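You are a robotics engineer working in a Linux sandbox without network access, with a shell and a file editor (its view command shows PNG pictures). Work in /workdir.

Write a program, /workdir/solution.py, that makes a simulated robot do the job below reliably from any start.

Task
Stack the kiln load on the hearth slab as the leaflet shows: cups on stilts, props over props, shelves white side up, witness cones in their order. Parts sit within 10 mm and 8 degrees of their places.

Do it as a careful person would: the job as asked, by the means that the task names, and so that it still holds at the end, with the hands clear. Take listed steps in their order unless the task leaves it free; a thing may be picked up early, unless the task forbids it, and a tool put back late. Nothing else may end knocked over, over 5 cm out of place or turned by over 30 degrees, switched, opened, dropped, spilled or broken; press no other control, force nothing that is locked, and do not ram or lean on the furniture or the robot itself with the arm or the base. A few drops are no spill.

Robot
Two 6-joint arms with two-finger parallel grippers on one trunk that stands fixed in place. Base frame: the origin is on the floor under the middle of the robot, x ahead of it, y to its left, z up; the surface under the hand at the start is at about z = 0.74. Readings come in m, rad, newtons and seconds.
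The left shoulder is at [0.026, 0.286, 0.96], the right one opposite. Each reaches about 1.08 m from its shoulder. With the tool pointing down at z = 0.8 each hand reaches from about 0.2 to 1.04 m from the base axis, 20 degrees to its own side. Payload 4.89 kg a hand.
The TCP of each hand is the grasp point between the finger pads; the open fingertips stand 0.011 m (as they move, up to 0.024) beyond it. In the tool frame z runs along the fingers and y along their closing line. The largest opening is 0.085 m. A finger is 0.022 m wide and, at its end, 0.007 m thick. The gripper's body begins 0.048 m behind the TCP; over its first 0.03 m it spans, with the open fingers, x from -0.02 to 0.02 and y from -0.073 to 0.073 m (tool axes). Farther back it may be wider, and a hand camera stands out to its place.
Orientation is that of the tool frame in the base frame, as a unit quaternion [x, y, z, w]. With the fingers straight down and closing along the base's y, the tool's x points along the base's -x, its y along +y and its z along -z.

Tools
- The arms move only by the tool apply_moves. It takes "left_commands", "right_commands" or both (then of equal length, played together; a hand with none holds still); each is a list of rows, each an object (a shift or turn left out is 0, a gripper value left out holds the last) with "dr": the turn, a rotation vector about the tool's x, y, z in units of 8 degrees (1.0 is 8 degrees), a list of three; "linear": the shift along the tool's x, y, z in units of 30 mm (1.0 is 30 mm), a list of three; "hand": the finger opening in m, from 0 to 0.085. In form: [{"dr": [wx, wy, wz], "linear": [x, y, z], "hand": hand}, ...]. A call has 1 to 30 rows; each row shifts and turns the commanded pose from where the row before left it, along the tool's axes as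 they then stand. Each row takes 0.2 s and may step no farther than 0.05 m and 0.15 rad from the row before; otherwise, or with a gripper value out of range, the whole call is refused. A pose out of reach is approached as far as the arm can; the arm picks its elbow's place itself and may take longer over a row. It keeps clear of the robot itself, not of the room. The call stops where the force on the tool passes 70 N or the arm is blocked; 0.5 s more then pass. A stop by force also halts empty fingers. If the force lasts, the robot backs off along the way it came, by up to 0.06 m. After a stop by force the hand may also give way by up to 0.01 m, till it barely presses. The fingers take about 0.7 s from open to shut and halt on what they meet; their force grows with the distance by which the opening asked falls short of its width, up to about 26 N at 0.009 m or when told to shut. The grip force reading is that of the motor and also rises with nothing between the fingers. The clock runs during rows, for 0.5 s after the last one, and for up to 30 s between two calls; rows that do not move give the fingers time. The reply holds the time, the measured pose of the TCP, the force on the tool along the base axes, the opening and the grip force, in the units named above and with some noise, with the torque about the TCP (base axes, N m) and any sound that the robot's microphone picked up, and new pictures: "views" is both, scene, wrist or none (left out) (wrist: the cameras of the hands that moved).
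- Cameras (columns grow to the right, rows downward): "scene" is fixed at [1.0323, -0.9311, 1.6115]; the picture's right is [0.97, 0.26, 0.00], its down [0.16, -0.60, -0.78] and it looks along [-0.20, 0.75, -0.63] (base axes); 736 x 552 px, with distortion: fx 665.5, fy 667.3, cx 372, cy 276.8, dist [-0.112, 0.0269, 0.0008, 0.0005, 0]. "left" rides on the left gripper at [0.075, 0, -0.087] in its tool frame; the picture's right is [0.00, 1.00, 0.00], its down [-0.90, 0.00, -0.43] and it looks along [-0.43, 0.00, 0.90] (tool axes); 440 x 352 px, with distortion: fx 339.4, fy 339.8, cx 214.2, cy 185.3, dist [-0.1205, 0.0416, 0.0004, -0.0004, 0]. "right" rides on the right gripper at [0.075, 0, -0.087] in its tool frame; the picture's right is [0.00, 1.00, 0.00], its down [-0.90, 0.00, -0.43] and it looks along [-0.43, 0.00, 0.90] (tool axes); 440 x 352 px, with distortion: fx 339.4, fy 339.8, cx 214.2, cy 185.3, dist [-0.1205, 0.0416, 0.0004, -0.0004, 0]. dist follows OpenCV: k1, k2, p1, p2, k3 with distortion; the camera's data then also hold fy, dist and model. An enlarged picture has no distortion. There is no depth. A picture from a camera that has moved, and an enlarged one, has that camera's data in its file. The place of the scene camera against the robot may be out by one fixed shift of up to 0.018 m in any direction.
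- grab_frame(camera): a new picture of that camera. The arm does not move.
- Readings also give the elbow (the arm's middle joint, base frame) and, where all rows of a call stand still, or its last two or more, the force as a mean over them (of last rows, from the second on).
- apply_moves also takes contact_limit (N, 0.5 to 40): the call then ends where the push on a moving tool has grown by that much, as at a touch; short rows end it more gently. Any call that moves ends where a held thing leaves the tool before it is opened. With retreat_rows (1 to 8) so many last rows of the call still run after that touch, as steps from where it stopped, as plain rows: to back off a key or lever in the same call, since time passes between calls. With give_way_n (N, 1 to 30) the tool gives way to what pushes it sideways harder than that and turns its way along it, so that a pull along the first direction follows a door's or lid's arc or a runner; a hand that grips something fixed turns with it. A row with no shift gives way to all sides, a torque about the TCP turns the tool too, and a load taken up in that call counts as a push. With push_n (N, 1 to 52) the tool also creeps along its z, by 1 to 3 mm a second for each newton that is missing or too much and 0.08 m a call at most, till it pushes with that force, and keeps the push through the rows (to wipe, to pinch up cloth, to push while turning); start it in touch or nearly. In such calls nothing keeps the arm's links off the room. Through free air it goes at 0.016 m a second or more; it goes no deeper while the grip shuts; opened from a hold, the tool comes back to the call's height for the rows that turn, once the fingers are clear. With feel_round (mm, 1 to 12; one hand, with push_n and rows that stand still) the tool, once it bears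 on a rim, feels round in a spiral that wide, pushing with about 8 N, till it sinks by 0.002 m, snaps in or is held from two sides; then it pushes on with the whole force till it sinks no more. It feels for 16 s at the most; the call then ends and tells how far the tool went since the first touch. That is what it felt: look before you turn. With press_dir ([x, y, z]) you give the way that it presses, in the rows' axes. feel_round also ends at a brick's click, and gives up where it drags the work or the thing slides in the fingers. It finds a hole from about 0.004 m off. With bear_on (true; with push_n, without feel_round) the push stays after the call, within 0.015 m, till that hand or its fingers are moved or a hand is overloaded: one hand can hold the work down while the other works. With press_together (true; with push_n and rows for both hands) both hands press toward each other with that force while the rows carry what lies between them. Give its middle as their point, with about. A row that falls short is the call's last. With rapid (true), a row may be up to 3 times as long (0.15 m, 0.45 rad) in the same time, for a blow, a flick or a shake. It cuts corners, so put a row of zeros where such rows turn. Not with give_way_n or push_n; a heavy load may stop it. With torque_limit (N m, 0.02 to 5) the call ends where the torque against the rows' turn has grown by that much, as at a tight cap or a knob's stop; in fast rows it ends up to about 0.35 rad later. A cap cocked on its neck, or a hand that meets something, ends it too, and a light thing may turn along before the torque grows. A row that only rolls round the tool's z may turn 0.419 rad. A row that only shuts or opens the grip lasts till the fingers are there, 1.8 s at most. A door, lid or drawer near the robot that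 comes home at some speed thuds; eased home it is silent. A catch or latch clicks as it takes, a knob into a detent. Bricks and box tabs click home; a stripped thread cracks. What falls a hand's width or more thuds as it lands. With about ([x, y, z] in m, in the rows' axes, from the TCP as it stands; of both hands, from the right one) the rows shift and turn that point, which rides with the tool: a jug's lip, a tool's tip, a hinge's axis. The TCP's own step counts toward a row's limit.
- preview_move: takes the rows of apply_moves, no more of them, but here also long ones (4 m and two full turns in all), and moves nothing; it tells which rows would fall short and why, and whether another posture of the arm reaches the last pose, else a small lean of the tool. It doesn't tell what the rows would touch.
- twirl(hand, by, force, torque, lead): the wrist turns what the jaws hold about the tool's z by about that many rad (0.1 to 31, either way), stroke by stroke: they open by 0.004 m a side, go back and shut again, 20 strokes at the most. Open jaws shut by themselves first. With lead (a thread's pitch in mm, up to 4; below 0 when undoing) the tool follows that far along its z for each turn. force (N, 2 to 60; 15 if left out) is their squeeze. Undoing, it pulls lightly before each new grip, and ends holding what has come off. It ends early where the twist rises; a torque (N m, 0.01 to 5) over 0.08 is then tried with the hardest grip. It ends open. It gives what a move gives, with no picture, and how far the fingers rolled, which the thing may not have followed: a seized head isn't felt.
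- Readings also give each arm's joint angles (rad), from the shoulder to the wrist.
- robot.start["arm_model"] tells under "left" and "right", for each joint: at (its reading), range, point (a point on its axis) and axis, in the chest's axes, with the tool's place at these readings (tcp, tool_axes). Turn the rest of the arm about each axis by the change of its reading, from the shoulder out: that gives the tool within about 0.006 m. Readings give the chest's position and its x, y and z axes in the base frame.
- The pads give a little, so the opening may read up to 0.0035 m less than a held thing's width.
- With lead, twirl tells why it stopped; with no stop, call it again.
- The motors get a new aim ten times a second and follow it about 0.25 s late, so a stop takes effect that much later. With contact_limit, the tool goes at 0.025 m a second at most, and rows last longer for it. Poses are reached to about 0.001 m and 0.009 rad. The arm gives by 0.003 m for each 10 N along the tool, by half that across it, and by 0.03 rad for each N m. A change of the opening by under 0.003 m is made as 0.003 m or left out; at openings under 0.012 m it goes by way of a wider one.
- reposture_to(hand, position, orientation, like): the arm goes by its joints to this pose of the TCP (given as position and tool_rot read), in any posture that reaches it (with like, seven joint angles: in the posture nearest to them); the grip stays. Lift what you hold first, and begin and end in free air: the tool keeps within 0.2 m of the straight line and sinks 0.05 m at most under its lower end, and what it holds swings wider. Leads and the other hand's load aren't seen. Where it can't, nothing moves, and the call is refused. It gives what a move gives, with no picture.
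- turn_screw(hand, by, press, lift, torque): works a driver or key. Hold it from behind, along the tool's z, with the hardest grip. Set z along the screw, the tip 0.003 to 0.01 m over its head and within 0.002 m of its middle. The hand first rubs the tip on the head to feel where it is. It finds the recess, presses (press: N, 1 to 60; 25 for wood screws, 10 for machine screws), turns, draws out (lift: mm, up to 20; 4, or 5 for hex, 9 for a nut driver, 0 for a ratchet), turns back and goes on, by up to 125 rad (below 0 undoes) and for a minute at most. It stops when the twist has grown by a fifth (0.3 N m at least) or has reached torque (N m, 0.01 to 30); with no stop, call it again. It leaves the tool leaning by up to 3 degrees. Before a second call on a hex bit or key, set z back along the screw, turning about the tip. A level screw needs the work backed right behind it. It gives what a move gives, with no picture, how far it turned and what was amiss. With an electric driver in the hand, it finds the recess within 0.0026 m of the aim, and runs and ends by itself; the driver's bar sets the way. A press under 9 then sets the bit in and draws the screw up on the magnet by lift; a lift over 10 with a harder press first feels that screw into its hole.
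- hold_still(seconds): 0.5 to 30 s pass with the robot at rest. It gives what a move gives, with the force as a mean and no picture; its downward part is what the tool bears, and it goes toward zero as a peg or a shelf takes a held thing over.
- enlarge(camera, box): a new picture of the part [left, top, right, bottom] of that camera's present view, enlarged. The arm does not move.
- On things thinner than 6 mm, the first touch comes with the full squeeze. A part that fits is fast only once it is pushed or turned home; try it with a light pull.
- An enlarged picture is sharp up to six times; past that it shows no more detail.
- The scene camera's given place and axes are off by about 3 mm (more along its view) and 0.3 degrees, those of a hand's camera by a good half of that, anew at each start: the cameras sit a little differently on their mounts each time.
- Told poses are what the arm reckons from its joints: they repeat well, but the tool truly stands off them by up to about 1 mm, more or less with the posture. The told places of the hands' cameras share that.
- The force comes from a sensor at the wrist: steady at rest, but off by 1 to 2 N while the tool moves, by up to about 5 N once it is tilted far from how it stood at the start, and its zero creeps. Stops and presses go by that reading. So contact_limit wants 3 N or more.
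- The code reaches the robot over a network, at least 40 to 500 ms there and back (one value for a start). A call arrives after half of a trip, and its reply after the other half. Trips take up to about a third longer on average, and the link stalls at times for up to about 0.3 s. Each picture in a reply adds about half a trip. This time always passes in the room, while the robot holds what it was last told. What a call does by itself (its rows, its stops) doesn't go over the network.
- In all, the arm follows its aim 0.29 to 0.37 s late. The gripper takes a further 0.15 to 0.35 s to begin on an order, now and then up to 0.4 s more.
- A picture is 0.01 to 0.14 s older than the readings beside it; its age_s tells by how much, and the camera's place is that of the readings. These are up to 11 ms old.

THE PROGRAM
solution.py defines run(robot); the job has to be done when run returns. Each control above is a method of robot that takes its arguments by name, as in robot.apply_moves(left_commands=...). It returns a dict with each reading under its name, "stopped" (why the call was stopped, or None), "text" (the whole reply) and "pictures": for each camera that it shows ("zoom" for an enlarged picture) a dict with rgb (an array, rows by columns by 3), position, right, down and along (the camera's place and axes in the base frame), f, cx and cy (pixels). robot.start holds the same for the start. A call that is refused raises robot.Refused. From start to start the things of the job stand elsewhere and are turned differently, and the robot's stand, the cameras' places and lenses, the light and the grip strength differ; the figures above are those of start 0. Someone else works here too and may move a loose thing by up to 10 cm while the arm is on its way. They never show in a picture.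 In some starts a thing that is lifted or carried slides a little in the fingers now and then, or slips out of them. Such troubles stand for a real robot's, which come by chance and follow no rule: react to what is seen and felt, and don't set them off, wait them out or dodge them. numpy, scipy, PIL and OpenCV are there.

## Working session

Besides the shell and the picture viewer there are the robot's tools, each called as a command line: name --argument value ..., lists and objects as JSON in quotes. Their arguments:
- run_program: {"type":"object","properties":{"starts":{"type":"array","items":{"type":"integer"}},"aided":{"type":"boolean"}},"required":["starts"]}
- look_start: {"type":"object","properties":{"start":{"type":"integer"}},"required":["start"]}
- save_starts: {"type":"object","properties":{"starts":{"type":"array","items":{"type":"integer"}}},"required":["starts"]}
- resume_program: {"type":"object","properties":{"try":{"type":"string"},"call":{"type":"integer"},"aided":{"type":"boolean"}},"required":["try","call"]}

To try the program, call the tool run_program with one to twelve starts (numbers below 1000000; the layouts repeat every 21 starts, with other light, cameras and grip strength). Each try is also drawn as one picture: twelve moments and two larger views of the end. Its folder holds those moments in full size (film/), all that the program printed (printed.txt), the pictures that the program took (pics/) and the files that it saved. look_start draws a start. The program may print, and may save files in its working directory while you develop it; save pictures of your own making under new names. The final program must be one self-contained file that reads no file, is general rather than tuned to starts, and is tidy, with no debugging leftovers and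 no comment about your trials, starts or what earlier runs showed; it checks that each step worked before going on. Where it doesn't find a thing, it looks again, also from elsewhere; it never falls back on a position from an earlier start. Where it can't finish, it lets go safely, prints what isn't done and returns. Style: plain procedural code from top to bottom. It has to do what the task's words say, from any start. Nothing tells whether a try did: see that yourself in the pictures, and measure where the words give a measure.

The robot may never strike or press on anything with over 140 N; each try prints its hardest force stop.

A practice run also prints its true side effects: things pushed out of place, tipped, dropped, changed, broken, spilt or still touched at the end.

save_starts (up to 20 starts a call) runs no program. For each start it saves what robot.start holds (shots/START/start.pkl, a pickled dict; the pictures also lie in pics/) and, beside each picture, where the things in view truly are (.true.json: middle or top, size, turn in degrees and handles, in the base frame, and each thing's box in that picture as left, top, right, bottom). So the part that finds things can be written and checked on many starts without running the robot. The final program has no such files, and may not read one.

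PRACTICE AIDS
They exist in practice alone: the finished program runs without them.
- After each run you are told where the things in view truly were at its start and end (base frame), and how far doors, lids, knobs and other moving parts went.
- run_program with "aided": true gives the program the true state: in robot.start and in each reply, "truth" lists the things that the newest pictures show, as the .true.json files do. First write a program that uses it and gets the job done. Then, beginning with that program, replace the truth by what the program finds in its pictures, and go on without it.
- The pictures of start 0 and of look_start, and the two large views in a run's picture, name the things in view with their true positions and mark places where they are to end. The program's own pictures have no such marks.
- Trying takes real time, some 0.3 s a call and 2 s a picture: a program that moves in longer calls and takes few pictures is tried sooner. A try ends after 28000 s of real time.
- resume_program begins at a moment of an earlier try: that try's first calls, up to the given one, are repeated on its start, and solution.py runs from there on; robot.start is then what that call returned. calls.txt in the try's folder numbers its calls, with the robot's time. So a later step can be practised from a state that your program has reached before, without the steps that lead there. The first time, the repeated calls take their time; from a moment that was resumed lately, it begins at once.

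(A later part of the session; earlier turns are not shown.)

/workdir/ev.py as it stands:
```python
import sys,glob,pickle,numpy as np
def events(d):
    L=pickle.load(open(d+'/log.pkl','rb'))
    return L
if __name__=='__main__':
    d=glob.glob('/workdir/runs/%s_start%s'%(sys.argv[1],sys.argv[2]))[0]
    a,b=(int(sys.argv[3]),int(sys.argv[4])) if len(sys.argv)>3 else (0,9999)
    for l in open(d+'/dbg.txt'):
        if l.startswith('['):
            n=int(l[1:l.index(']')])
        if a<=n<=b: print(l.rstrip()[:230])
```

run_program --starts '[193,143,254,249,247,251,253,257,243,246]' --aided true

```text
start 193: the program ran to its end; ended at 941 s after 304 calls; force stops 0; side effects: none; picture: runs/049_start193/film.png
truly, at the start (base frame, m): hearth slab middle [0.802, 0.042, 0.755], turned -127.0 degrees; tall kiln prop middle [0.784, 0.44, 0.772], turned -132.0 degrees; short kiln prop middle [0.685, 0.115, 0.765], turned -20.0 degrees; tall kiln prop middle [0.797, 0.35, 0.772], turned -100.0 degrees; short kiln prop middle [0.625, 0.054, 0.765], turned 131.0 degrees; tall kiln prop middle [0.742, 0.273, 0.772], turned 28.0 degrees; short kiln prop middle [0.554, 0.161, 0.765], turned -14.0 degrees; kiln stilt middle [0.69, 0.19, 0.746], turned 35.0 degrees; chalky espresso cup middle [0.508, 0.213, 0.761], turned 102.0 degrees; kiln stilt middle [0.472, 0.046, 0.746], turned 81.0 degrees; chalky espresso cup middle [0.572, -0.004, 0.761], turned -160.0 degrees; kiln shelf middle [1.03, -0.139, 0.826], turned 0.0 degrees; kiln shelf middle [1.044, -0.185, 0.826], turned 0.0 degrees; cone holder middle [0.594, -0.1, 0.746], turned 22.0 degrees; witness cone middle [0.759, -0.154, 0.76], turned 62.0 degrees; witness cone middle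 [0.87, -0.105, 0.76], turned -146.0 degrees
truly, at the end (base frame, m): hearth slab middle [0.802, 0.042, 0.755], turned -127.0 degrees; tall kiln prop middle [0.716, 0.032, 0.802], turned -133.0 degrees; short kiln prop middle [0.791, 0.127, 0.869], turned 36.0 degrees; tall kiln prop middle [0.789, 0.127, 0.802], turned -9.0 degrees; short kiln prop middle [0.716, 0.031, 0.869], turned -19.0 degrees; kiln shelf middle [0.8, 0.042, 0.839], turned -127.0 degrees; kiln shelf middle [0.801, 0.042, 0.898], turned -127.0 degrees; cone holder middle [0.791, 0.055, 0.85], turned -131.0 degrees; witness cone middle [0.775, 0.036, 0.868], turned -11.0 degrees; terracotta salt dish middle [0.792, 0.047, 0.914], turned 110.0 degrees
[62] Trouble: the green cup has moved
[303] The load is stacked.

start 143: the program ran to its end; ended at 777 s after 269 calls; force stops 0; side effects: none; picture: runs/049_start143/film.png
truly, at the start (base frame, m): hearth slab middle [0.806, 0.028, 0.755], turned -45.0 degrees; tall kiln prop middle [0.63, -0.094, 0.772], turned -150.0 degrees; short kiln prop middle [0.682, 0.154, 0.765], turned 26.0 degrees; tall kiln prop middle [0.55, 0.218, 0.772], turned 169.0 degrees; short kiln prop middle [0.659, -0.022, 0.765], turned 59.0 degrees; tall kiln prop middle [0.777, 0.359, 0.772], turned -108.0 degrees; short kiln prop middle [0.647, 0.226, 0.765], turned 155.0 degrees; kiln stilt middle [0.566, -0.029, 0.746], turned 28.0 degrees; chalky espresso cup middle [0.601, 0.05, 0.761], turned 67.0 degrees; kiln stilt middle [0.488, 0.154, 0.746], turned 106.0 degrees; chalky espresso cup middle [0.674, 0.384, 0.761], turned 172.0 degrees; kiln shelf middle [0.976, -0.079, 0.826], turned 135.0 degrees; kiln shelf middle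 [1.0, -0.121, 0.826], turned 135.0 degrees; cone holder middle [0.702, -0.166, 0.746], turned 39.0 degrees; witness cone middle [0.812, -0.217, 0.76], turned -104.0 degrees; witness cone middle [0.496, 0.047, 0.76], turned -114.0 degrees
truly, at the end (base frame, m): hearth slab middle [0.806, 0.028, 0.755], turned -45.0 degrees; tall kiln prop middle [0.722, 0.028, 0.802], turned -154.0 degrees; tall kiln prop middle [0.806, -0.055, 0.802], turned 164.0 degrees; short kiln prop middle [0.722, 0.028, 0.869], turned 58.0 degrees; short kiln prop middle [0.808, -0.057, 0.869], turned 143.0 degrees; kiln stilt middle [0.842, 0.002, 0.776], turned -45.0 degrees; chalky espresso cup middle [0.841, 0.001, 0.804], turned 170.0 degrees; kiln shelf middle [0.807, 0.029, 0.839], turned -135.0 degrees; kiln shelf middle [0.807, 0.028, 0.898], turned -135.0 degrees; cone holder middle [0.799, 0.02, 0.85], turned -46.0 degrees; witness cone middle [0.797, 0.02, 0.868], turned 74.0 degrees; witness cone middle [0.815, 0.001, 0.868], turned 74.0 degrees; terracotta salt dish middle [0.797, 0.021, 0.914], turned -132.0 degrees
[268] The load is stacked.

start 254: the program ran to its end; ended at 842 s after 294 calls; force stops 0; side effects: none; picture: runs/049_start254/film.png
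truly, at the start (base frame, m): hearth slab middle [0.806, 0.028, 0.755], turned -45.0 degrees; tall kiln prop middle [0.622, 0.166, 0.772], turned 143.0 degrees; short kiln prop middle [0.526, 0.031, 0.765], turned 160.0 degrees; tall kiln prop middle [0.569, 0.065, 0.772], turned 151.0 degrees; short kiln prop middle [0.586, 0.006, 0.765], turned 112.0 degrees; tall kiln prop middle [0.745, 0.164, 0.772], turned -58.0 degrees; short kiln prop middle [0.771, 0.432, 0.765], turned -98.0 degrees; kiln stilt middle [0.707, -0.126, 0.746], turned -7.0 degrees; chalky espresso cup middle [0.661, 0.079, 0.761], turned -151.0 degrees; kiln stilt middle [0.616, 0.251, 0.746], turned 117.0 degrees; chalky espresso cup middle [0.552, 0.193, 0.761], turned 72.0 degrees; kiln shelf middle [1.043, -0.117, 0.826], turned 135.0 degrees; kiln shelf middle [1.08, -0.147, 0.826], turned 135.0 degrees; cone holder middle [0.644, -0.044, 0.746], turned -138.0 degrees; witness cone middle [0.882, -0.083, 0.76], turned -79.0 degrees; witness cone middle [0.962, -0.28, 0.76], turned 108.0 degrees
truly, at the end (base frame, m): hearth slab middle [0.806, 0.028, 0.755], turned -45.0 degrees; tall kiln prop middle [0.721, 0.028, 0.802], turned 108.0 degrees; short kiln prop middle [0.721, 0.028, 0.869], turned 108.0 degrees; tall kiln prop middle [0.806, -0.057, 0.802], turned -29.0 degrees; short kiln prop middle [0.806, -0.056, 0.869], turned -89.0 degrees; kiln stilt middle [0.843, 0.002, 0.776], turned -45.0 degrees; chalky espresso cup middle [0.843, 0.002, 0.804], turned 70.0 degrees; kiln shelf middle [0.805, 0.028, 0.839], turned -135.0 degrees; kiln shelf middle [0.806, 0.028, 0.898], turned -135.0 degrees; cone holder middle [0.795, 0.023, 0.85], turned -46.0 degrees; witness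 cone middle [0.796, 0.02, 0.868], turned -166.0 degrees; witness cone middle [0.816, 0.004, 0.868], turned -46.0 degrees; terracotta salt dish middle [0.798, 0.021, 0.914], turned -106.0 degrees
[254] Trouble: a move was stopped: stopped in row 4 (right hand): the held thing left the tool; the commanded 
[293] The load is stacked.

start 249: the program ran to its end; ended at 802 s after 271 calls; force stops 0; side effects: none; picture: runs/049_start249/film.png
truly, at the start (base frame, m): hearth slab middle [0.848, -0.005, 0.755], turned -36.0 degrees; tall kiln prop middle [0.713, 0.177, 0.772], turned 156.0 degrees; short kiln prop middle [0.775, -0.125, 0.765], turned 138.0 degrees; tall kiln prop middle [0.759, 0.152, 0.772], turned 101.0 degrees; short kiln prop middle [0.804, 0.321, 0.765], turned 143.0 degrees; tall kiln prop middle [0.739, 0.083, 0.772], turned 117.0 degrees; short kiln prop middle [0.624, 0.015, 0.765], turned 160.0 degrees; kiln stilt middle [0.584, -0.06, 0.746], turned -137.0 degrees; chalky espresso cup middle [0.684, 0.31, 0.761], turned -24.0 degrees; kiln stilt middle [0.469, 0.129, 0.746], turned 140.0 degrees; chalky espresso cup middle [0.616, 0.205, 0.761], turned -152.0 degrees; kiln shelf middle [1.051, -0.164, 0.826], turned 135.0 degrees; kiln shelf middle [1.093, -0.188, 0.826], turned 135.0 degrees; cone holder middle [0.816, -0.259, 0.746], turned -28.0 degrees; witness cone middle [0.782, -0.191, 0.76], turned 85.0 degrees; witness cone middle [0.686, -0.144, 0.76], turned 135.0 degrees
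truly, at the end (base frame, m): hearth slab middle [0.848, -0.005, 0.755], turned -36.0 degrees; tall kiln prop middle [0.862, -0.091, 0.802], turned 163.0 degrees; short kiln prop middle [0.861, -0.09, 0.869], turned 147.0 degrees; tall kiln prop middle [0.765, -0.018, 0.802], turned 104.0 degrees; short kiln prop middle [0.763, -0.019, 0.869], turned 166.0 degrees; kiln stilt middle [0.887, -0.025, 0.776], turned -155.0 degrees; chalky espresso cup middle [0.887, -0.026, 0.804], turned -150.0 degrees; kiln shelf middle [0.849, -0.004, 0.839], turned -125.0 degrees; kiln shelf middle [0.849, -0.006, 0.898], turned -125.0 degrees; cone holder middle [0.843, -0.014, 0.85], turned -37.0 degrees; witness cone middle [0.844, -0.011, 0.868], turned -37.0 degrees; witness cone middle [0.865, -0.032, 0.868], turned -157.0 degrees; terracotta salt dish middle [0.843, -0.013, 0.914], turned 14.0 degrees
[270] The load is stacked.

start 247: the program ran to its end; ended at 517 s after 163 calls; force stops 0; side effects: none; picture: runs/049_start247/film.png
truly, at the start (base frame, m): hearth slab middle [0.751, 0.006, 0.755], turned -135.0 degrees; tall kiln prop middle [0.627, 0.302, 0.772], turned 139.0 degrees; short kiln prop middle [0.659, 0.367, 0.765], turned -138.0 degrees; tall kiln prop middle [0.776, 0.377, 0.772], turned 140.0 degrees; short kiln prop middle [0.619, 0.071, 0.765], turned -124.0 degrees; tall kiln prop middle [0.644, 0.252, 0.772], turned -113.0 degrees; short kiln prop middle [0.492, 0.117, 0.765], turned 101.0 degrees; kiln stilt middle [0.612, 0.195, 0.746], turned 149.0 degrees; chalky espresso cup middle [0.542, -0.099, 0.761], turned 33.0 degrees; kiln stilt middle [0.593, 0.128, 0.746], turned -61.0 degrees; chalky espresso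 cup middle [0.713, 0.203, 0.761], turned -152.0 degrees; kiln shelf middle [1.032, -0.14, 0.826], turned 0.0 degrees; kiln shelf middle [1.056, -0.181, 0.826], turned 0.0 degrees; cone holder middle [0.702, -0.214, 0.746], turned -42.0 degrees; witness cone middle [0.817, -0.212, 0.76], turned 38.0 degrees; witness cone middle [0.761, -0.152, 0.76], turned 71.0 degrees
truly, at the end (base frame, m): hearth slab middle [0.751, 0.006, 0.755], turned -135.0 degrees; tall kiln prop middle [0.667, 0.006, 0.802], turned 142.0 degrees; short kiln prop middle [0.659, 0.367, 0.765], turned -138.0 degrees; tall kiln prop middle [0.793, -0.038, 0.802], turned 132.0 degrees; short kiln prop middle [0.619, 0.071, 0.765], turned -124.0 degrees; tall kiln prop middle [0.752, 0.091, 0.802], turned -113.0 degrees; short kiln prop middle [0.492, 0.117, 0.765], turned 101.0 degrees; kiln stilt middle [0.725, -0.03, 0.776], turned -16.0 degrees; kiln shelf middle [0.754, 0.006, 0.839], turned -136.0 degrees; kiln shelf middle [1.056, -0.181, 0.826], turned -59.0 degrees; cone holder middle [0.702, -0.214, 0.746], turned -42.0 degrees; witness cone middle [0.817, -0.212, 0.76], turned 38.0 degrees; witness cone middle [0.761, -0.152, 0.76], turned 71.0 degrees; witness cone middle [0.871, 0.094, 0.76], turned -138.0 degrees; terracotta salt dish middle [0.95, -0.004, 0.751], turned 24.0 degrees
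[155] Trouble: the hand has no room to set the first shelf down
[155] Trouble: there is no room to put the first shelf down
[155] Trouble: there is no room to put the first shelf down
[155] Trouble: there is no room to put the first shelf down
[162] Not done: first shelf, holder, yellow cone, pink cone, purple cone, first short prop, second short prop, third short prop, second shelf, dish

start 251: the program ran to its end; ended at 786 s after 279 calls; force stops 0; side effects: none; picture: runs/049_start251/film.png
truly, at the start (base frame, m): hearth slab middle [0.804, 0.035, 0.755], turned -38.0 degrees; tall kiln prop middle [0.697, 0.235, 0.772], turned -61.0 degrees; short kiln prop middle [0.508, 0.185, 0.765], turned 135.0 degrees; tall kiln prop middle [0.745, 0.192, 0.772], turned 130.0 degrees; short kiln prop middle [0.658, -0.014, 0.765], turned 160.0 degrees; tall kiln prop middle [0.764, 0.389, 0.772], turned -29.0 degrees; short kiln prop middle [0.609, 0.347, 0.765], turned 75.0 degrees; kiln stilt middle [0.493, 0.087, 0.746], turned -2.0 degrees; chalky espresso cup middle [0.526, -0.009, 0.761], turned 94.0 degrees; kiln stilt middle [0.584, 0.075, 0.746], turned 73.0 degrees; chalky espresso cup middle [0.683, -0.119, 0.761], turned -87.0 degrees; kiln shelf middle [1.02, -0.111, 0.826], turned 135.0 degrees; kiln shelf middle [1.056, -0.143, 0.826], turned 135.0 degrees; cone holder middle [0.583, 0.225, 0.746], turned 75.0 degrees; witness cone middle [0.811, -0.239, 0.76], turned 51.0 degrees; witness cone middle [0.599, -0.102, 0.76], turned -4.0 degrees
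truly, at the end (base frame, m): hearth slab middle [0.804, 0.035, 0.755], turned -38.0 degrees; tall kiln prop middle [0.719, 0.024, 0.802], turned -60.0 degrees; short kiln prop middle [0.72, 0.024, 0.869], turned 133.0 degrees; tall kiln prop middle [0.813, -0.05, 0.802], turned 143.0 degrees; short kiln prop middle [0.816, -0.05, 0.869], turned 74.0 degrees; kiln stilt middle [0.773, 0.067, 0.776], turned 82.0 degrees; chalky espresso cup middle [0.774, 0.067, 0.804], turned 89.0 degrees; kiln shelf middle [0.804, 0.035, 0.839], turned -128.0 degrees; kiln shelf middle [0.804, 0.035, 0.898], turned -128.0 degrees; cone holder middle [0.797, 0.028, 0.85], turned -38.0 degrees; witness cone middle [0.798, 0.026, 0.868], turned -158.0 degrees; witness cone middle [0.816, 0.011, 0.868], turned 82.0 degrees; terracotta salt dish middle [0.798, 0.026, 0.914], turned 64.0 degrees
[278] The load is stacked.

start 253: the program ran to its end; ended at 892 s after 282 calls; force stops 0; side effects: none; picture: runs/049_start253/film.png
truly, at the start (base frame, m): hearth slab middle [0.808, 0.07, 0.755], turned -44.0 degrees; tall kiln prop middle [0.558, -0.005, 0.772], turned -55.0 degrees; short kiln prop middle [0.755, 0.333, 0.765], turned -37.0 degrees; tall kiln prop middle [0.705, 0.229, 0.772], turned -94.0 degrees; short kiln prop middle [0.674, 0.111, 0.765], turned 48.0 degrees; tall kiln prop middle [0.554, 0.085, 0.772], turned 84.0 degrees; short kiln prop middle [0.475, 0.166, 0.765], turned -167.0 degrees; kiln stilt middle [0.525, 0.203, 0.746], turned 1.0 degrees; chalky espresso cup middle [0.581, -0.083, 0.761], turned -105.0 degrees; kiln stilt middle [0.655, 0.17, 0.746], turned -57.0 degrees; chalky espresso cup middle [0.674, 0.322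, 0.761], turned -97.0 degrees; kiln shelf middle [1.001, -0.109, 0.826], turned 135.0 degrees; kiln shelf middle [1.036, -0.141, 0.826], turned 135.0 degrees; cone holder middle [0.753, -0.08, 0.746], turned -81.0 degrees; witness cone middle [0.742, -0.249, 0.76], turned -102.0 degrees; witness cone middle [0.872, -0.107, 0.76], turned -25.0 degrees
truly, at the end (base frame, m): hearth slab middle [0.808, 0.07, 0.755], turned -44.0 degrees; tall kiln prop middle [0.722, 0.068, 0.802], turned -88.0 degrees; short kiln prop middle [0.809, -0.015, 0.869], turned -32.0 degrees; tall kiln prop middle [0.81, -0.015, 0.802], turned -89.0 degrees; short kiln prop middle [0.723, 0.067, 0.869], turned 54.0 degrees; kiln stilt middle [0.844, 0.046, 0.776], turned 76.0 degrees; chalky espresso cup middle [0.843, 0.047, 0.804], turned -96.0 degrees; kiln shelf middle [0.808, 0.069, 0.839], turned -134.0 degrees; kiln shelf middle [0.808, 0.07, 0.898], turned -133.0 degrees; cone holder middle [0.801, 0.06, 0.85], turned -43.0 degrees; witness cone middle [0.801, 0.057, 0.868], turned -163.0 degrees; witness cone middle [0.823, 0.043, 0.868], turned -43.0 degrees; terracotta salt dish middle [0.801, 0.063, 0.914], turned -46.0 degrees
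[244] Trouble: a move was stopped: stopped in row 6 (right hand): the held thing left the tool; the commanded 
[281] The load is stacked.

start 257: the program ran to its end; ended at 849 s after 297 calls; force stops 0; side effects: none; picture: runs/049_start257/film.png
truly, at the start (base frame, m): hearth slab middle [0.816, 0.065, 0.755], turned -43.0 degrees; tall kiln prop middle [0.503, 0.031, 0.772], turned -40.0 degrees; short kiln prop middle [0.592, 0.139, 0.765], turned -169.0 degrees; tall kiln prop middle [0.666, 0.313, 0.772], turned -6.0 degrees; short kiln prop middle [0.615, -0.106, 0.765], turned 133.0 degrees; tall kiln prop middle [0.752, 0.417, 0.772], turned 179.0 degrees; short kiln prop middle [0.581, -0.036, 0.765], turned -143.0 degrees; kiln stilt middle [0.658, 0.03, 0.746], turned 87.0 degrees; chalky espresso cup middle [0.578, 0.317, 0.761], turned 36.0 degrees; kiln stilt middle [0.679, 0.174, 0.746], turned 111.0 degrees; chalky espresso cup middle [0.553, 0.207, 0.761], turned -58.0 degrees; kiln shelf middle [0.992, -0.116, 0.826], turned 135.0 degrees; kiln shelf middle [1.027, -0.149, 0.826], turned 135.0 degrees; cone holder middle [0.725, -0.094, 0.746], turned -74.0 degrees; witness cone middle [0.821, -0.219, 0.76], turned -172.0 degrees; witness cone middle [1.033, -0.264, 0.76], turned -162.0 degrees
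truly, at the end (base frame, m): hearth slab middle [0.816, 0.065, 0.755], turned -43.0 degrees; tall kiln prop middle [0.819, -0.017, 0.802], turned -45.0 degrees; short kiln prop middle [0.819, -0.018, 0.869], turned -170.0 degrees; tall kiln prop middle [0.73, 0.061, 0.802], turned -5.0 degrees; short kiln prop middle [0.73, 0.062, 0.869], turned -142.0 degrees; chalky espresso cup middle [0.851, 0.042, 0.804], turned 20.0 degrees; kiln shelf middle [0.815, 0.065, 0.839], turned -132.0 degrees; kiln shelf middle [0.816, 0.066, 0.898], turned -132.0 degrees; cone holder middle [0.809, 0.055, 0.85], turned -43.0 degrees; witness cone middle [0.807, 0.056, 0.868], turned 77.0 degrees; witness cone middle [0.827, 0.037, 0.868], turned 78.0 degrees; terracotta salt dish middle [0.808, 0.056, 0.914], turned 68.0 degrees
[296] The load is stacked.

start 243: the program ran to its end; ended at 827 s after 271 calls; force stops 0; side effects: none; picture: runs/049_start243/film.png
truly, at the start (base frame, m): hearth slab middle [0.795, 0.059, 0.755], turned -31.0 degrees; tall kiln prop middle [0.734, 0.32, 0.772], turned 137.0 degrees; short kiln prop middle [0.462, 0.157, 0.765], turned -154.0 degrees; tall kiln prop middle [0.588, 0.143, 0.772], turned -44.0 degrees; short kiln prop middle [0.611, 0.255, 0.765], turned -170.0 degrees; tall kiln prop middle [0.735, 0.398, 0.772], turned -28.0 degrees; short kiln prop middle [0.611, 0.337, 0.765], turned -93.0 degrees; kiln stilt middle [0.583, 0.206, 0.746], turned 49.0 degrees; chalky espresso cup middle [0.557, -0.057, 0.761], turned 158.0 degrees; kiln stilt middle [0.504, 0.067, 0.746], turned -1.0 degrees; chalky espresso cup middle [0.68, -0.105, 0.761], turned 28.0 degrees; kiln shelf middle [1.022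, -0.139, 0.826], turned 0.0 degrees; kiln shelf middle [1.054, -0.175, 0.826], turned 0.0 degrees; cone holder middle [0.748, -0.319, 0.746], turned 38.0 degrees; witness cone middle [0.886, -0.106, 0.76], turned 93.0 degrees; witness cone middle [0.606, -0.165, 0.76], turned 150.0 degrees
truly, at the end (base frame, m): hearth slab middle [0.795, 0.059, 0.755], turned -31.0 degrees; tall kiln prop middle [0.713, 0.038, 0.802], turned -47.0 degrees; short kiln prop middle [0.712, 0.038, 0.869], turned -175.0 degrees; tall kiln prop middle [0.815, -0.024, 0.802], turned -28.0 degrees; short kiln prop middle [0.816, -0.024, 0.869], turned -98.0 degrees; kiln stilt middle [0.762, 0.087, 0.776], turned 92.0 degrees; chalky espresso cup middle [0.761, 0.086, 0.804], turned 157.0 degrees; kiln shelf middle [0.796, 0.059, 0.839], turned -122.0 degrees; kiln shelf middle [0.796, 0.059, 0.898], turned -121.0 degrees; cone holder middle [0.791, 0.049, 0.85], turned -31.0 degrees; witness cone middle [0.792, 0.052, 0.868], turned -31.0 degrees; witness cone middle [0.815, 0.034, 0.868], turned -150.0 degrees; terracotta salt dish middle [0.791, 0.049, 0.914], turned 86.0 degrees
[270] The load is stacked.

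start 246: the program ran to its end; ended at 749 s after 274 calls; force stops 0; side effects: none; picture: runs/049_start246/film.png
truly, at the start (base frame, m): hearth slab middle [0.807, 0.013, 0.755], turned -45.0 degrees; tall kiln prop middle [0.633, -0.116, 0.772], turned 50.0 degrees; short kiln prop middle [0.739, -0.163, 0.765], turned 155.0 degrees; tall kiln prop middle [0.552, 0.259, 0.772], turned 50.0 degrees; short kiln prop middle [0.646, 0.138, 0.765], turned 107.0 degrees; tall kiln prop middle [0.583, 0.125, 0.772], turned 9.0 degrees; short kiln prop middle [0.618, 0.294, 0.765], turned 143.0 degrees; kiln stilt middle [0.76, 0.159, 0.746], turned -167.0 degrees; chalky espresso cup middle [0.508, 0.085, 0.761], turned -14.0 degrees; kiln stilt middle [0.573, 0.047, 0.746], turned 57.0 degrees; chalky espresso cup middle [0.703, 0.421, 0.761], turned 154.0 degrees; kiln shelf middle [1.022, -0.121, 0.826], turned 135.0 degrees; kiln shelf middle [1.053, -0.157, 0.826], turned 135.0 degrees; cone holder middle [0.603, -0.042, 0.746], turned 103.0 degrees; witness cone middle [0.939, -0.186, 0.76], turned 128.0 degrees; witness cone middle [0.87, -0.332, 0.76], turned 178.0 degrees
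truly, at the end (base frame, m): hearth slab middle [0.807, 0.013, 0.755], turned -45.0 degrees; tall kiln prop middle [0.808, -0.072, 0.802], turned 54.0 degrees; short kiln prop middle [0.808, -0.073, 0.869], turned 151.0 degrees; tall kiln prop middle [0.722, 0.012, 0.802], turned 61.0 degrees; short kiln prop middle [0.723, 0.012, 0.869], turned 142.0 degrees; kiln stilt middle [0.844, -0.012, 0.776], turned -166.0 degrees; chalky espresso cup middle [0.845, -0.013, 0.804], turned 149.0 degrees; kiln shelf middle [0.809, 0.013, 0.839], turned -135.0 degrees; kiln shelf middle [0.818, 0.022, 0.898], turned -137.0 degrees; cone holder middle [0.799, 0.005, 0.85], turned -46.0 degrees; witness cone middle [0.797, 0.006, 0.868], turned 75.0 degrees; witness cone middle [0.819, -0.016, 0.868], turned -166.0 degrees; terracotta salt dish middle [0.799, 0.006, 0.914], turned -112.0 degrees
[273] The load is stacked.
```

```bash
cd /workdir && python3 ev.py 049 246 238 280; python3 ev2.py 049 246; echo; python3 ev.py 049 247 135 170; python3 ev2.py 049 247
```

```text
[238]    looked 0 []
[238] second shelf right 1.0 tilt 40
[240]   look 0.92 [-0.3 -0.3 -0.4] [-0.3  0.3 -0. ]
[241]   again 0.91 [-0.3  0.1  0.5]
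[243]   grip 8.8 43.6 [ 0.  -0.2  0.5]
[249]   held 0.58 True [-3.  -0.3 17.2] [-0.2  2.4 -1.4] open 9.5
[252]   down 1.6 [0.4 0.2] [-2.1 -0.9  2.1]
[255]   look 0.63 [-2.1 -3.4  0.5] [ 0.2 -0.7 -1.9]
[255]   off [ 1.1 -3.4  0.5] 88.2
[255] dish right 0.6 tilt 12
[259]   look 0.91 [ 0.3 -0.2  0. ] [-0. -0.  0.]
[260]   again 0.88 [0.2 0.2 0. ]
[262]   grip 57.1 26.1 [-0.2  0.5 -0.8]
[264]   held 0.83 False [-0.2 -0.   0. ] [-0.  -0.4  0. ] open 57.1
[267]   down 0.5 [0.6 0.2] [-0.4 -0.8  1.1]
[269]   look 0.90 [-0.3 -0.2  0. ] [-0. -0.  0.]
[269]   off [0.3 0.3 0. ] 150.2
[272]    check second shelf 0.46 1.00 [1.7 1.6 0.4]
[272]    looked 0 []
[273] The load is stacked.
[274] cpu 92.1
49_start246
   113 t=351.4 first shelf slid [-0.  -0.2  3.6] base [-1.1  3.4 -0.2] tilt 2 open 0.0088
   189 t=517.9 purple cone slid [  8.7   0.4 -39.1] base [ 0.2 -0.8 40. ] tilt 0 open 0.0136
   191 t=519.0 purple cone slid [-2.7 -0.1 -1.1] base [-1.9  2.1  0.5] tilt 0 open 0.0136
   192 t=521.4 purple cone slid [  5.4  -0.8 -27. ] base [ 0.4  0.8 27.6] tilt 0 open 0.0136
   193 t=523.5 purple cone slid [ 1.2  0.2 -4. ] base [ 0.1 -0.4  4.2] tilt 0 open 0.0136
   195 t=526.1 purple cone slid [ 2.4  0.6 12.9] base [  2.3  -0.5 -13. ] tilt 0 open 0.0136
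   196 t=530.0 purple cone slid [  2.4  -0.8 -14.3] base [ 0.3  0.9 14.5] tilt 0 open 0.0136
   245 t=669.4 second shelf slid [3.5 8.8 2.5] base [ 2.6  3.4 -8.8] tilt 6 open 0.0095
   251 t=685.4 second shelf slid [-0.4 -7.8  1.2] base [1.1 0.4 7.8] tilt 2 open 0.0092
   274 t=748.8 witness cone moved [0.777, 0.027, 0.868] -> [0.819, -0.016, 0.868] yaw 75.0->-166.0 tilt 0

[136]   held 0.79 False [-0.2  0.6  1.6] [ 0.   1.4 -0. ] open 24.1
[139]   down 0.3 [-0.1  0. ] [-0.2  0.2  0.6]
[141]   look 0.75 [ 0.3 -1.3  0. ] [ 0. -0. -0.]
[141]   off [0.7 1.3 0. ] -60.4
[144]    looked 0 []
[144] first shelf right 6.9 tilt 40
[145]   look 0.80 [-3.5 -0.8  0.2] [-0.2  0.2 -0.5]
[146]   look 0.74 [ 2.4  1.5 -1.2] [-0.  -0.3  0. ]
[147]   again 0.86 [ 5.   2.7 -3. ]
[149]   grip 8.8 24.1 [-0.2 -0.2  0.2]
[155]   held 0.87 False [-2.3 -0.3  0.3] [-0.1 -0.5 -0.8] open 9.2
[155] Trouble: the hand has no room to set the first shelf down
[155] Trouble: there is no room to put the first shelf down
[155] Trouble: there is no room to put the first shelf down
[155] Trouble: there is no room to put the first shelf down
[155] Trouble: there is no room to put the first shelf down
[155] Trouble: there is no room to put the first shelf down
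[155] Trouble: there is no room to put the first shelf down
[155] Trouble: there is no room to put the first shelf down
[155] Trouble: there is no room to put the first shelf down
[155] Trouble: the right arm has no free way
[162] Not done: first shelf, holder, yellow cone, pink cone, purple cone, first short prop, second short prop, third short prop, second shelf, dish
[163] cpu 104.8
49_start247
```

```bash
cd /workdir && wc -l src/*.py && cat src/g_do.py
```

```text
   319 src/a_arm.py
   420 src/b_sight.py
    69 src/c_world.py
   296 src/d_find.py
   333 src/e_plan.py
   225 src/f_look.py
   404 src/g_do.py
     6 src/head.py
    66 src/z_base.py
    75 src/z_dev.py
    39 src/z_survey_test.py
    37 src/z_t.py
    40 src/z_t2.py
    27 src/z_t3.py
    28 src/z_t4.py
    48 src/z_top.py
  2432 total


# ---------------------------------------------------------------- measuring from close by

IN_HAND = np.array([0.001, 0.0007, 0.001, 0.003, 0.06, 0.003])
LOOSE_IN_HAND = np.array([0.002, 0.001, 0.002, 0.08, 0.1, 0.08])
SHELF_IN_HAND = np.array([0.01, 0.002, 0.01, 0.05, 0.15, 0.05])
ON_SHELF = np.array([0.003, 0.003, 0.0005, 0.0, 0.0, 0.05])
ON_RIM = np.array([0.004, 0.004, 0.0, 0.05, 0.05, 0.05])


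def look_closely(hand, name, sure=0.4):
    """Measures where a thing in front of the hand's camera stands. Tells whether it is there."""
    p, R, quality, _ = measured(name, [picture_of(hand)])
    if kind(name) in ('cone', 'stilt', 'holder') and quality > 0.3:
        zoom = enlarged(hand, carried(p, R, form_of(name)['rough']))
        p, R, quality, _ = settled(name, p, R, [zoom], screens(name), 0.001, upright(R), KNOWN)
    print('  look %.2f' % quality, (p - state['places'][name][0]) * 1000, np.degrees(turn_vector(R @ state['places'][name][1].T)))  #D
    if quality > sure:
        note_place(name, p, R)
    return quality > sure


def fit_in_fingers(name, p, R, picture):
    """The fit of a held thing that should have this pose, but may have slid down or out along the fingers."""
    tool, picture = picture['tool'][1], dict(picture, free=picture['inside'])

    def tried(at, axes, slack):
        at, axes, quality, _ = fit(form_of(name), KINDS[name][1], at, axes, [picture], slack, (), 0.0015, tool)
        return quality - 0.3 * np.linalg.norm(turn_vector(axes @ R.T)), at, axes

    fast = tried(p, R, IN_HAND)
    if fast[0] > 0.75:
        return fast
    ways = [-UP] + [tool @ about(1, swerve) @ UP for swerve in (0, -0.3, 0.3, -0.7, 0.7)]
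    fits = [tried(p + slide * way, R, IN_HAND) for slide, way in product(np.arange(0.003, 0.04, 0.003), ways)]
    fits.sort(key=lambda option: -option[0])
    fits += [tried(*tried(at, axes, LOOSE_IN_HAND)[1:], LOOSE_IN_HAND) for _, at, axes in fits[:5]]
    slid = max(fits, key=lambda option: option[0])
    across = np.linalg.norm(np.cross(slid[1] - p, unit(p - picture['eye'])))
    return slid if slid[0] > 1.2 * fast[0] + 0.08 and across > 0.001 + 0.25 * np.linalg.norm(slid[1] - p) else fast


def fit_held_shelf(p, R, tool, pictures):
    """The fit of a held shelf that should have this pose, but may have slid or swung between the fingers."""
    best = (0.0, p, R)
    for swing, slide in product((0.0, -0.1, 0.1), [np.zeros(3), *ring(0.008, 0, 6), *ring(0.016, 0, 12)]):
        turn = turn_matrix(swing * R[:, 2])
        at, axes, quality, _ = fit(SHAPES['shelf'], None, tool[0] + turn @ (p - tool[0]) + R @ slide, turn @ R,
                                   pictures, SHELF_IN_HAND, (), 0.005, tool[1])
        best = max(best, (quality, at, axes), key=lambda option: option[0])
        if quality > 0.75:
            break
    return best


def look_at_held(hand):
    """Measures whether the thing has slid or turned in the fingers."""
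    name, *grip = state['held'][hand]
    tool = pose(hand)
    p, R = joined(*tool, *grip)
    if name in SHELVES:
        quality, at, axes = fit_held_shelf(p, R, tool, view(other(hand), p, 0.36, 55, -10, ()))
    else:
        quality, at, axes = fit_in_fingers(name, p, R, picture_of(hand))
    slid = np.linalg.norm(at - p) > 0.003 or np.linalg.norm(turn_vector(axes @ R.T)) > 0.06
    print('  held %.2f' % quality, slid, (at - p) @ tool[1] * 1000, np.degrees(turn_vector(axes @ R.T)) @ tool[1], 'open %.1f' % (1000 * opening(hand)))  #D
    if quality > 0.4 and (slid or name in SHELVES):
        state['held'][hand] = (name, *joined(*inverted(*tool), at, axes))


# ---------------------------------------------------------------- taking

def set_grip(hand, width):
    return send(hand, [{'hand': float(np.clip(width, 0, WIDEST))}] + [{}] * 4)


def grips(hand, name, R):
    """Whether the fingers stand as they do round a thing that has these axes in the tool's frame."""
    return 0.0015 - GRIPS[kind(name)][3] < opening(hand) - grip_width(name, R.T) < 0.003


def approach(plan):
    """Goes to where the hand sees the thing from close by, and gives the plan for where it truly stands."""
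    name, hand = plan['name'], plan['hand']
    park(other(hand))
    for _ in range(3):
        travel(hand, backed_off(hand, plan['stance'], plan['back'], 0.07, plan['width']), plan['width'], views='wrist')
        if not look_closely(hand, name):
            forget(name)
            raise RuntimeError('the %s is not where it was' % name)
        earlier = plan
        plan = cramped_plan(name, plan) if 'trial' in plan else best_plan(name, plan['goal'], state['places'], hand)
        if plan['blockers'] or plan['cost'] == np.inf:
            raise RuntimeError('the way to the %s is not free' % name)
        if all(np.abs(a - b).max() < limit for a, b, limit in zip(plan['stance'], earlier['stance'], (0.012, 0.15))):
            break
    else:
        travel(hand, backed_off(hand, plan['stance'], plan['back'], 0.07, plan['width']), plan['width'])
    return plan


def take(plan):
    name, hand, (p, R, _) = plan['name'], plan['hand'], plan['stance']
    shift_to(hand, p + 0.05 * plan['back'], R, views='wrist')
    at, _, quality, _ = measured(name, [picture_of(hand)])
    print('  again %.2f' % quality, 1000 * (at - state['places'][name][0]))  #D
    if quality < 0.25 or np.linalg.norm(at - state['places'][name][0]) > (0.01 if name in SHELVES else 0.005):
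        forget(name)
        raise RuntimeError('the %s has moved' % name)
    if lies_flat(name, state['places'][name]):
        shift_to(hand, p + 0.004 * UP, R, 0.005, contact_limit=8)
        send(hand, downward(hand, 7), contact_limit=3)
        print('  touch', 1000 * (pose(hand)[0] - p), reading(hand, 'force'))  #D
    else:
        shift_to(hand, p, R, 0.005, contact_limit=8)
    missed_by = (p - pose(hand)[0]) @ R * [1, 0, 1]
    set_grip(hand, grip_width(name, plan['grasp'][1]) - GRIPS[kind(name)][3])
    at, axes = inverted(*plan['grasp'])
    print('  grip %.1f %.1f' % (1000 * opening(hand), reading(hand, 'grip_force')), (pose(hand)[0] - p) @ R * 1000)  #D
    if not grips(hand, name, axes):
        set_grip(hand, plan['width'])
        raise RuntimeError('the fingers missed the ' + name)
    state['held'][hand] = (name, at + missed_by, axes)
    places = state['places']
    state['riders'] = {part: joined(*inverted(*places[name]), *places.pop(part)) for part in seated_in(name, places)}
    forget(name)
    if 'trial' in plan:
        shift_to(hand, p + 0.006 * UP, R, 0.003)
        shift_to(hand, p + 0.006 * UP + 0.055 * plan['back'], R, 0.005)
        back_off(hand, plan['back'], 0.04)
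    else:
        back_off(hand, UP, 0.02)


# ---------------------------------------------------------------- setting down

HOVER = 0.032
# A cone's way into its socket: its lean toward one corner (degrees), that corner's shift outward, and its depth.
WAY_IN = np.array([[16, -0.0035, -0.003], [16, -0.0035, 0.0013], [16, -0.0025, 0.002], [16, 0.0011, 0.0022],
                   [6, 0.0011, 0.0025], [0, 0.0007, 0.003], [0, 0.0007, 0.007]])
# How far that tends to push the holder, in its own frame.
CONES_PUSH = np.array([0.002, 0.0, 0.0])


def stance_for(hand, goal):
    """The best pose of the tool that puts the held thing at the goal, or None where there is no room for any."""
    name, *grip = state['held'][hand]
    folds = form_of(name)['folds'] or 36
    grasp = joined(0, about(2, 2 * np.pi * np.arange(folds) / folds), *inverted(*grip))
    p, R, flipped, cost, blocked = stances(hand, name, goal, grasp, *surroundings(hand, name, state['places']), 0.001,
                                           is_socket(name, goal))
    cost = np.where(blocked.any(-1), np.inf, cost + 0.4 * np.linalg.norm(R - pose(hand)[1], axis=(1, 2)))
    return (p[cost.argmin()], R[cost.argmin()], flipped) if cost.min() < np.inf else None


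def resting_place(hand):
    """A free place on the table for the held thing."""
    name = state['held'][hand][0]
    for lying, spot in product((False, True), islice(free_spots(pose(hand)[0]), 12)):
        for place in rests(name, spot, lying):
            if stance_for(hand, place):
                return place
    raise RuntimeError('there is no room to put the %s down' % name)


def downward(hand, millimetres):
    return [{'linear': list(pose(hand)[1].T @ -UP / 30)}] * millimetres


def touch_down(hand, p, R):
    """Lowers the tool through that pose till the held thing touches. Gives how far above the pose that was."""
    shift_to(hand, p + max(HOVER, pose(hand)[0][2] - p[2]) * UP, R)
    if not straight(hand, p + 0.004 * UP, R, 0.004, contact_limit=6)['stopped']:
        send(hand, downward(hand, 10), contact_limit=3)
    still_holding(hand)
    return pose(hand)[0][2] - p[2]


def has_lost(hand):
    name, _, R = state['held'][hand]
    return not grips(hand, name, R)


def still_holding(hand):
    if has_lost(hand):
        raise RuntimeError('the %s has left the fingers' % state['held'][hand][0])


def sight_on_rim(hand):
    """Measures the holder and the held cone, which rests on it, in one picture. Gives the tool's pose that has
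    the cone's foot in the mouth of its socket."""
    name, *grip = state['held'][hand]
    tool, top = pose(hand), form_of('holder')['height']
    p, R = joined(*tool, *grip)
    holder = state['places']['holder']
    zoom = enlarged(hand, np.r_[carried(p, R, form_of(name)['rough']), carried(*holder, oblong(0.043, 0.0135, top))])
    fits = [fit(form_of('holder'), 'terracotta', holder[0] + offset, holder[1], [zoom], ON_SHELF,
                screens('holder'), 0.002) for offset in [0.0, *ring(0.001, 0, 4)]]
    *holder, sure, _ = max(fits, key=lambda option: option[2])
    p[2] = holder[0][2] + top
    p, R, quality, _ = fit(form_of(name), KINDS[name][1], p, R, [dict(zoom, free=zoom['inside'])], ON_RIM, (), 0.002)
    socket = joined(*holder, np.r_[np.subtract(LOAD[name], LOAD['holder'])[:2], top], np.eye(3))
    turns = socket[1] @ about(2, np.radians([0, 120, 240]))
    turn = turns[np.einsum('nij,ij->n', turns, R).argmax()] @ R.T
    print('   rim %.2f %.2f' % (sure, quality), 'holder', (holder[0] - state['places']['holder'][0]) * 1000, 'cone', (p - joined(*tool, *grip)[0]) * 1000, 'to go', (socket[0] - p) * 1000, np.degrees(turn_vector(turn)))  #D
    if min(sure, quality) < 0.3:
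        raise RuntimeError('the %s does not show over its socket' % name)
    note_place('holder', np.r_[holder[0][:2], state['places']['holder'][0][2]], holder[1])
    state['held'][hand] = (name, *joined(*inverted(*tool), p, R))
    return socket[0] + turn @ (tool[0] - p), turn @ tool[1]


def lead_in(hand, p, R):
    """From the tool's pose at the socket's mouth: leans the cone, dips one corner in, draws that into the socket's
    corner, rights the cone and lowers it till the fingers are just over the holder. Tells whether it went freely."""
    foot, axes = joined(p, R, *state['held'][hand][1:])
    fingers = carried(p, R, np.concatenate(finger_ends(opening(hand))))
    deepest = np.clip(fingers[:, 2].min() - foot[2] - 0.0025, 0.003, 0.007)
    ways = []
    for corner in carried(foot, axes, ring(CONE_FOOT, 0, 3)):
        out = unit(corner - foot)
        turns = turn_matrix(np.radians(WAY_IN[:, :1]) * np.cross(UP, out))
        points = corner + WAY_IN[:, 1:2] * out - np.minimum(WAY_IN[:, 2:], deepest) * UP + turns @ (p - corner)
        q, ok = inverse(hand, points[3], turns[3] @ R)
        gap = ok * arm_gap(hand, q, gripper_balls(opening(hand)), obstacles(hand))
        ways.append((gap, list(zip(points, turns @ R))))
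    way = max(ways, key=lambda option: option[0])[1]
    print('   ways', np.array([w[0] for w in ways]) * 1000, 'deepest %.1f' % (1000 * deepest))  #D
    lifted = (pose(hand)[0] + 0.004 * UP, pose(hand)[1])
    checked(send(hand, rows_between(*pose(hand), *lifted, 0.002) + rows_between(*lifted, *way[0], 0.002, 0.05)))
    print('   start', (pose(hand)[0] - way[0][0]) * 1000)  #D
    rows = [row for a, b in zip([pose(hand)] + way[1:], way[1:]) for row in rows_between(*a, *b, 0.0015, 0.035)]
    stopped = send(hand, rows, contact_limit=4)['stopped']
    print('   end', len(rows), (pose(hand)[0] - way[-1][0]) * 1000, reading(hand, 'force'))  #D
    return not stopped or pose(hand)[0][2] < way[-1][0][2] + 0.001


def insert(hand, p, R):
    """Sets a cone on the rim beside its socket, measures it there, and leads it in."""
    p = p + SOCKET_DEPTH * UP
    for _ in range(3):
        shift_to(hand, p + HOVER * UP, R, views='wrist')
        on_holder = joined(*inverted(*state['places']['holder']), p, R)
        if not look_closely(hand, 'holder'):
            forget('holder')
            raise RuntimeError('the holder is not where it was')
        p, R = joined(*state['places']['holder'], *on_holder)
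        high = touch_down(hand, p + 0.0035 * unit(R[:, 0] * [1, 1, 0]), R)
        print('   level %.1f' % (1000 * high))  #D
        if not -0.0045 < high < 0.008:
            raise RuntimeError('the cone did not meet the holder')
        p, R = sight_on_rim(hand)
        if lead_in(hand, p, R):
            return still_holding(hand)
        shift_to(hand, pose(hand)[0] + 0.015 * UP, step=0.004)
    raise RuntimeError('the cone does not go into its socket')


def let_go(hand, goal):
    """Opens the fingers round a thing that rests at about that pose, and draws them back."""
    name, *grip = state['held'].pop(hand)
    p, R = joined(*pose(hand), *grip)
    place = state['places'][name] = (np.r_[p[:2], goal[0][2]], about(2, heading(R[:, 0])) if upright(goal[1]) else R)
    state['places'].update({part: joined(*place, *seat) for part, seat in state['riders'].items()})
    set_grip(hand, grip_width(name, grip[1].T) + SPARE)
    back_off(hand, -pose(hand)[1][:, 2], 0.06, views='wrist')


def nipped(name):
    """Whether a held thing is a cone that lay flat. It would spring out of the fingers if it were pressed down."""
    return lies_flat(name, state['lost'][name])


def set_down(hand, goal):
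    name = state['held'][hand][0]
    if name == 'holder' and not state['riders']:
        goal = joined(*goal, -CONES_PUSH, np.eye(3))
    for look in (True, False):
        stance = stance_for(hand, goal)
        if stance is None:
            raise RuntimeError('the hand has no room to set the %s down' % name)
        if look:
            travel(hand, backed_off(hand, stance, UP, HOVER), views=None if name in SHELVES else 'wrist')
            look_at_held(hand)
        elif np.abs(stance[1] - pose(hand)[1]).max() > 0.2:
            travel(hand, backed_off(hand, stance, UP, HOVER))
    if is_socket(name, goal):
        insert(hand, *stance[:2])
    elif nipped(name):
        shift_to(hand, stance[0] + 0.005 * UP, stance[1])
        send(hand, downward(hand, 4), contact_limit=3)
    else:
        high = touch_down(hand, *stance[:2])
        print('  down %.1f' % (high * 1000), (pose(hand)[0] - stance[0])[:2] * 1000, reading(hand, 'force'))  #D
        if goal[0][2] > TABLE + 0.02 and not -0.005 < high < 0.008:
            raise RuntimeError('the %s did not come to rest where it should' % name)
    let_go(hand, goal)
    if is_socket(name, goal):
        look_closely(hand, 'holder')
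    if not look_closely(other(hand) if name in SHELVES else hand, name):
        forget(name)
        raise RuntimeError('the %s does not stand where it was set down' % name)
    print('  off', (state['places'][name][0] - goal[0]) @ goal[1] * 1000, np.degrees(heading((goal[1].T @ state['places'][name][1])[:, 0])).round(1))  #D


# ---------------------------------------------------------------- the job

def get_clear():
    """After a trouble: notes what has left the fingers, and takes both hands off whatever may be near them."""
    for hand in HANDS:
        if hand in state['held'] and has_lost(hand):
            name, *grip = state['held'].pop(hand)
            state['lost'].update(dict.fromkeys([name, *state['riders']], joined(*pose(hand), *grip)))
        for zones, way in (([], UP if hand in state['held'] else -pose(hand)[1][:, 2]), (unsafe_zones(), UP)):
            state['unknown'] = zones
            if arm_gap(hand, joints(hand), hand_balls(hand), obstacles(hand)) < 0.015:
                back_off(hand, way, 0.02)


def advance(name, setbacks):
    """One move toward the step that sets this part in its place."""
    if state['held']:
        state['unknown'] = []
        (hand, (part, *_)), = state['held'].items()
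        goal = goal_of(name, state['places'])
        direct = part == name and (setbacks < 3 or name in SHELVES) and not nipped(name) and stance_for(hand, goal)
        set_down(hand, goal if direct else resting_place(hand))
    elif unseen():
        take_stock()
        if unseen():
            raise RuntimeError('the %s was not found' % unseen()[0])
        return
    else:
        plan = next_plan(name)
        print(plan['name'], plan['hand'], '%.1f' % plan['cost'], 'tilt %.0f' % np.degrees(np.arccos(-plan['stance'][1][2, 2] * 0.99999)), 'aside' if not plan['goal'] or plan['goal'][0][2] < 0.75 else '', plan.get('gaps', ''))  #D
        try:
            plan = approach(plan)
            take(plan)
        except RuntimeError:
            state['shunned'][plan['hand']].append(plan['stance'][:2])
            raise
        set_down(plan['hand'], plan['goal'] or resting_place(plan['hand']))
    if in_place(name, state['places']) and (not to_do() or to_do()[0] in SHELVES):
        take_stock()


def attempt(action, *arguments):
    """Runs an action, and tells whether it went through."""
    try:
        action(*arguments)
        return True
    except Exception as trouble:
        print('Trouble:', trouble)
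        if not isinstance(trouble, RuntimeError): print('CRASH', traceback.format_exc())  #D
        return False


def put_aside(hand):
    set_down(hand, resting_place(hand))


def put_back(hand):
    """Takes the held thing back over the place that it came from."""
    name, *grip = state['held'][hand]
    p, R = joined(*state['lost'][name], *inverted(*grip))
    travel(hand, backed_off(hand, (p, R, False), UP, 0.03))


def lower_and_open(hand):
    straight(hand, pose(hand)[0] * [1, 1, 0] + TABLE * UP, step=0.004, contact_limit=4)
    del state['held'][hand]
    set_grip(hand, opening(hand) + SPARE)
    back_off(hand, -pose(hand)[1][:, 2], 0.06)


def finish():
    """Lets go of whatever is still held, and takes the hands away."""
    for hand in HANDS:
        for action in (put_aside, put_back, lower_and_open):
            if hand in state['held']:
                attempt(action, hand)
        attempt(park, hand)
    print('Not done: ' + ', '.join(to_do()) if to_do() else 'The load is stacked.')


def stack():
    setbacks, moves = dict.fromkeys(LOAD, 0), 0
    while to_do() and moves < 70 and max(setbacks.values()) < 8:
        name, moves = to_do()[0], moves + 1
        if not attempt(advance, name, setbacks[name]):
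            setbacks[name] += 1
            attempt(get_clear)


def run(robot):
    state.update({'robot': robot, 'places': {}, 'held': {}, 'clutter': [], 'unknown': [], 'grey': {}, 'lens': {},
                  'shunned': {hand: [] for hand in HANDS},
                  'mount': {hand: np.zeros(6) for hand in HANDS}, 'table end': 0.2, 'lost': {}, 'riders': {}})
    noted(robot.start)
    attempt(leave_shelving)
    if any(attempt(get_to_know) for _ in range(3)):
        stack()
    finish()
```

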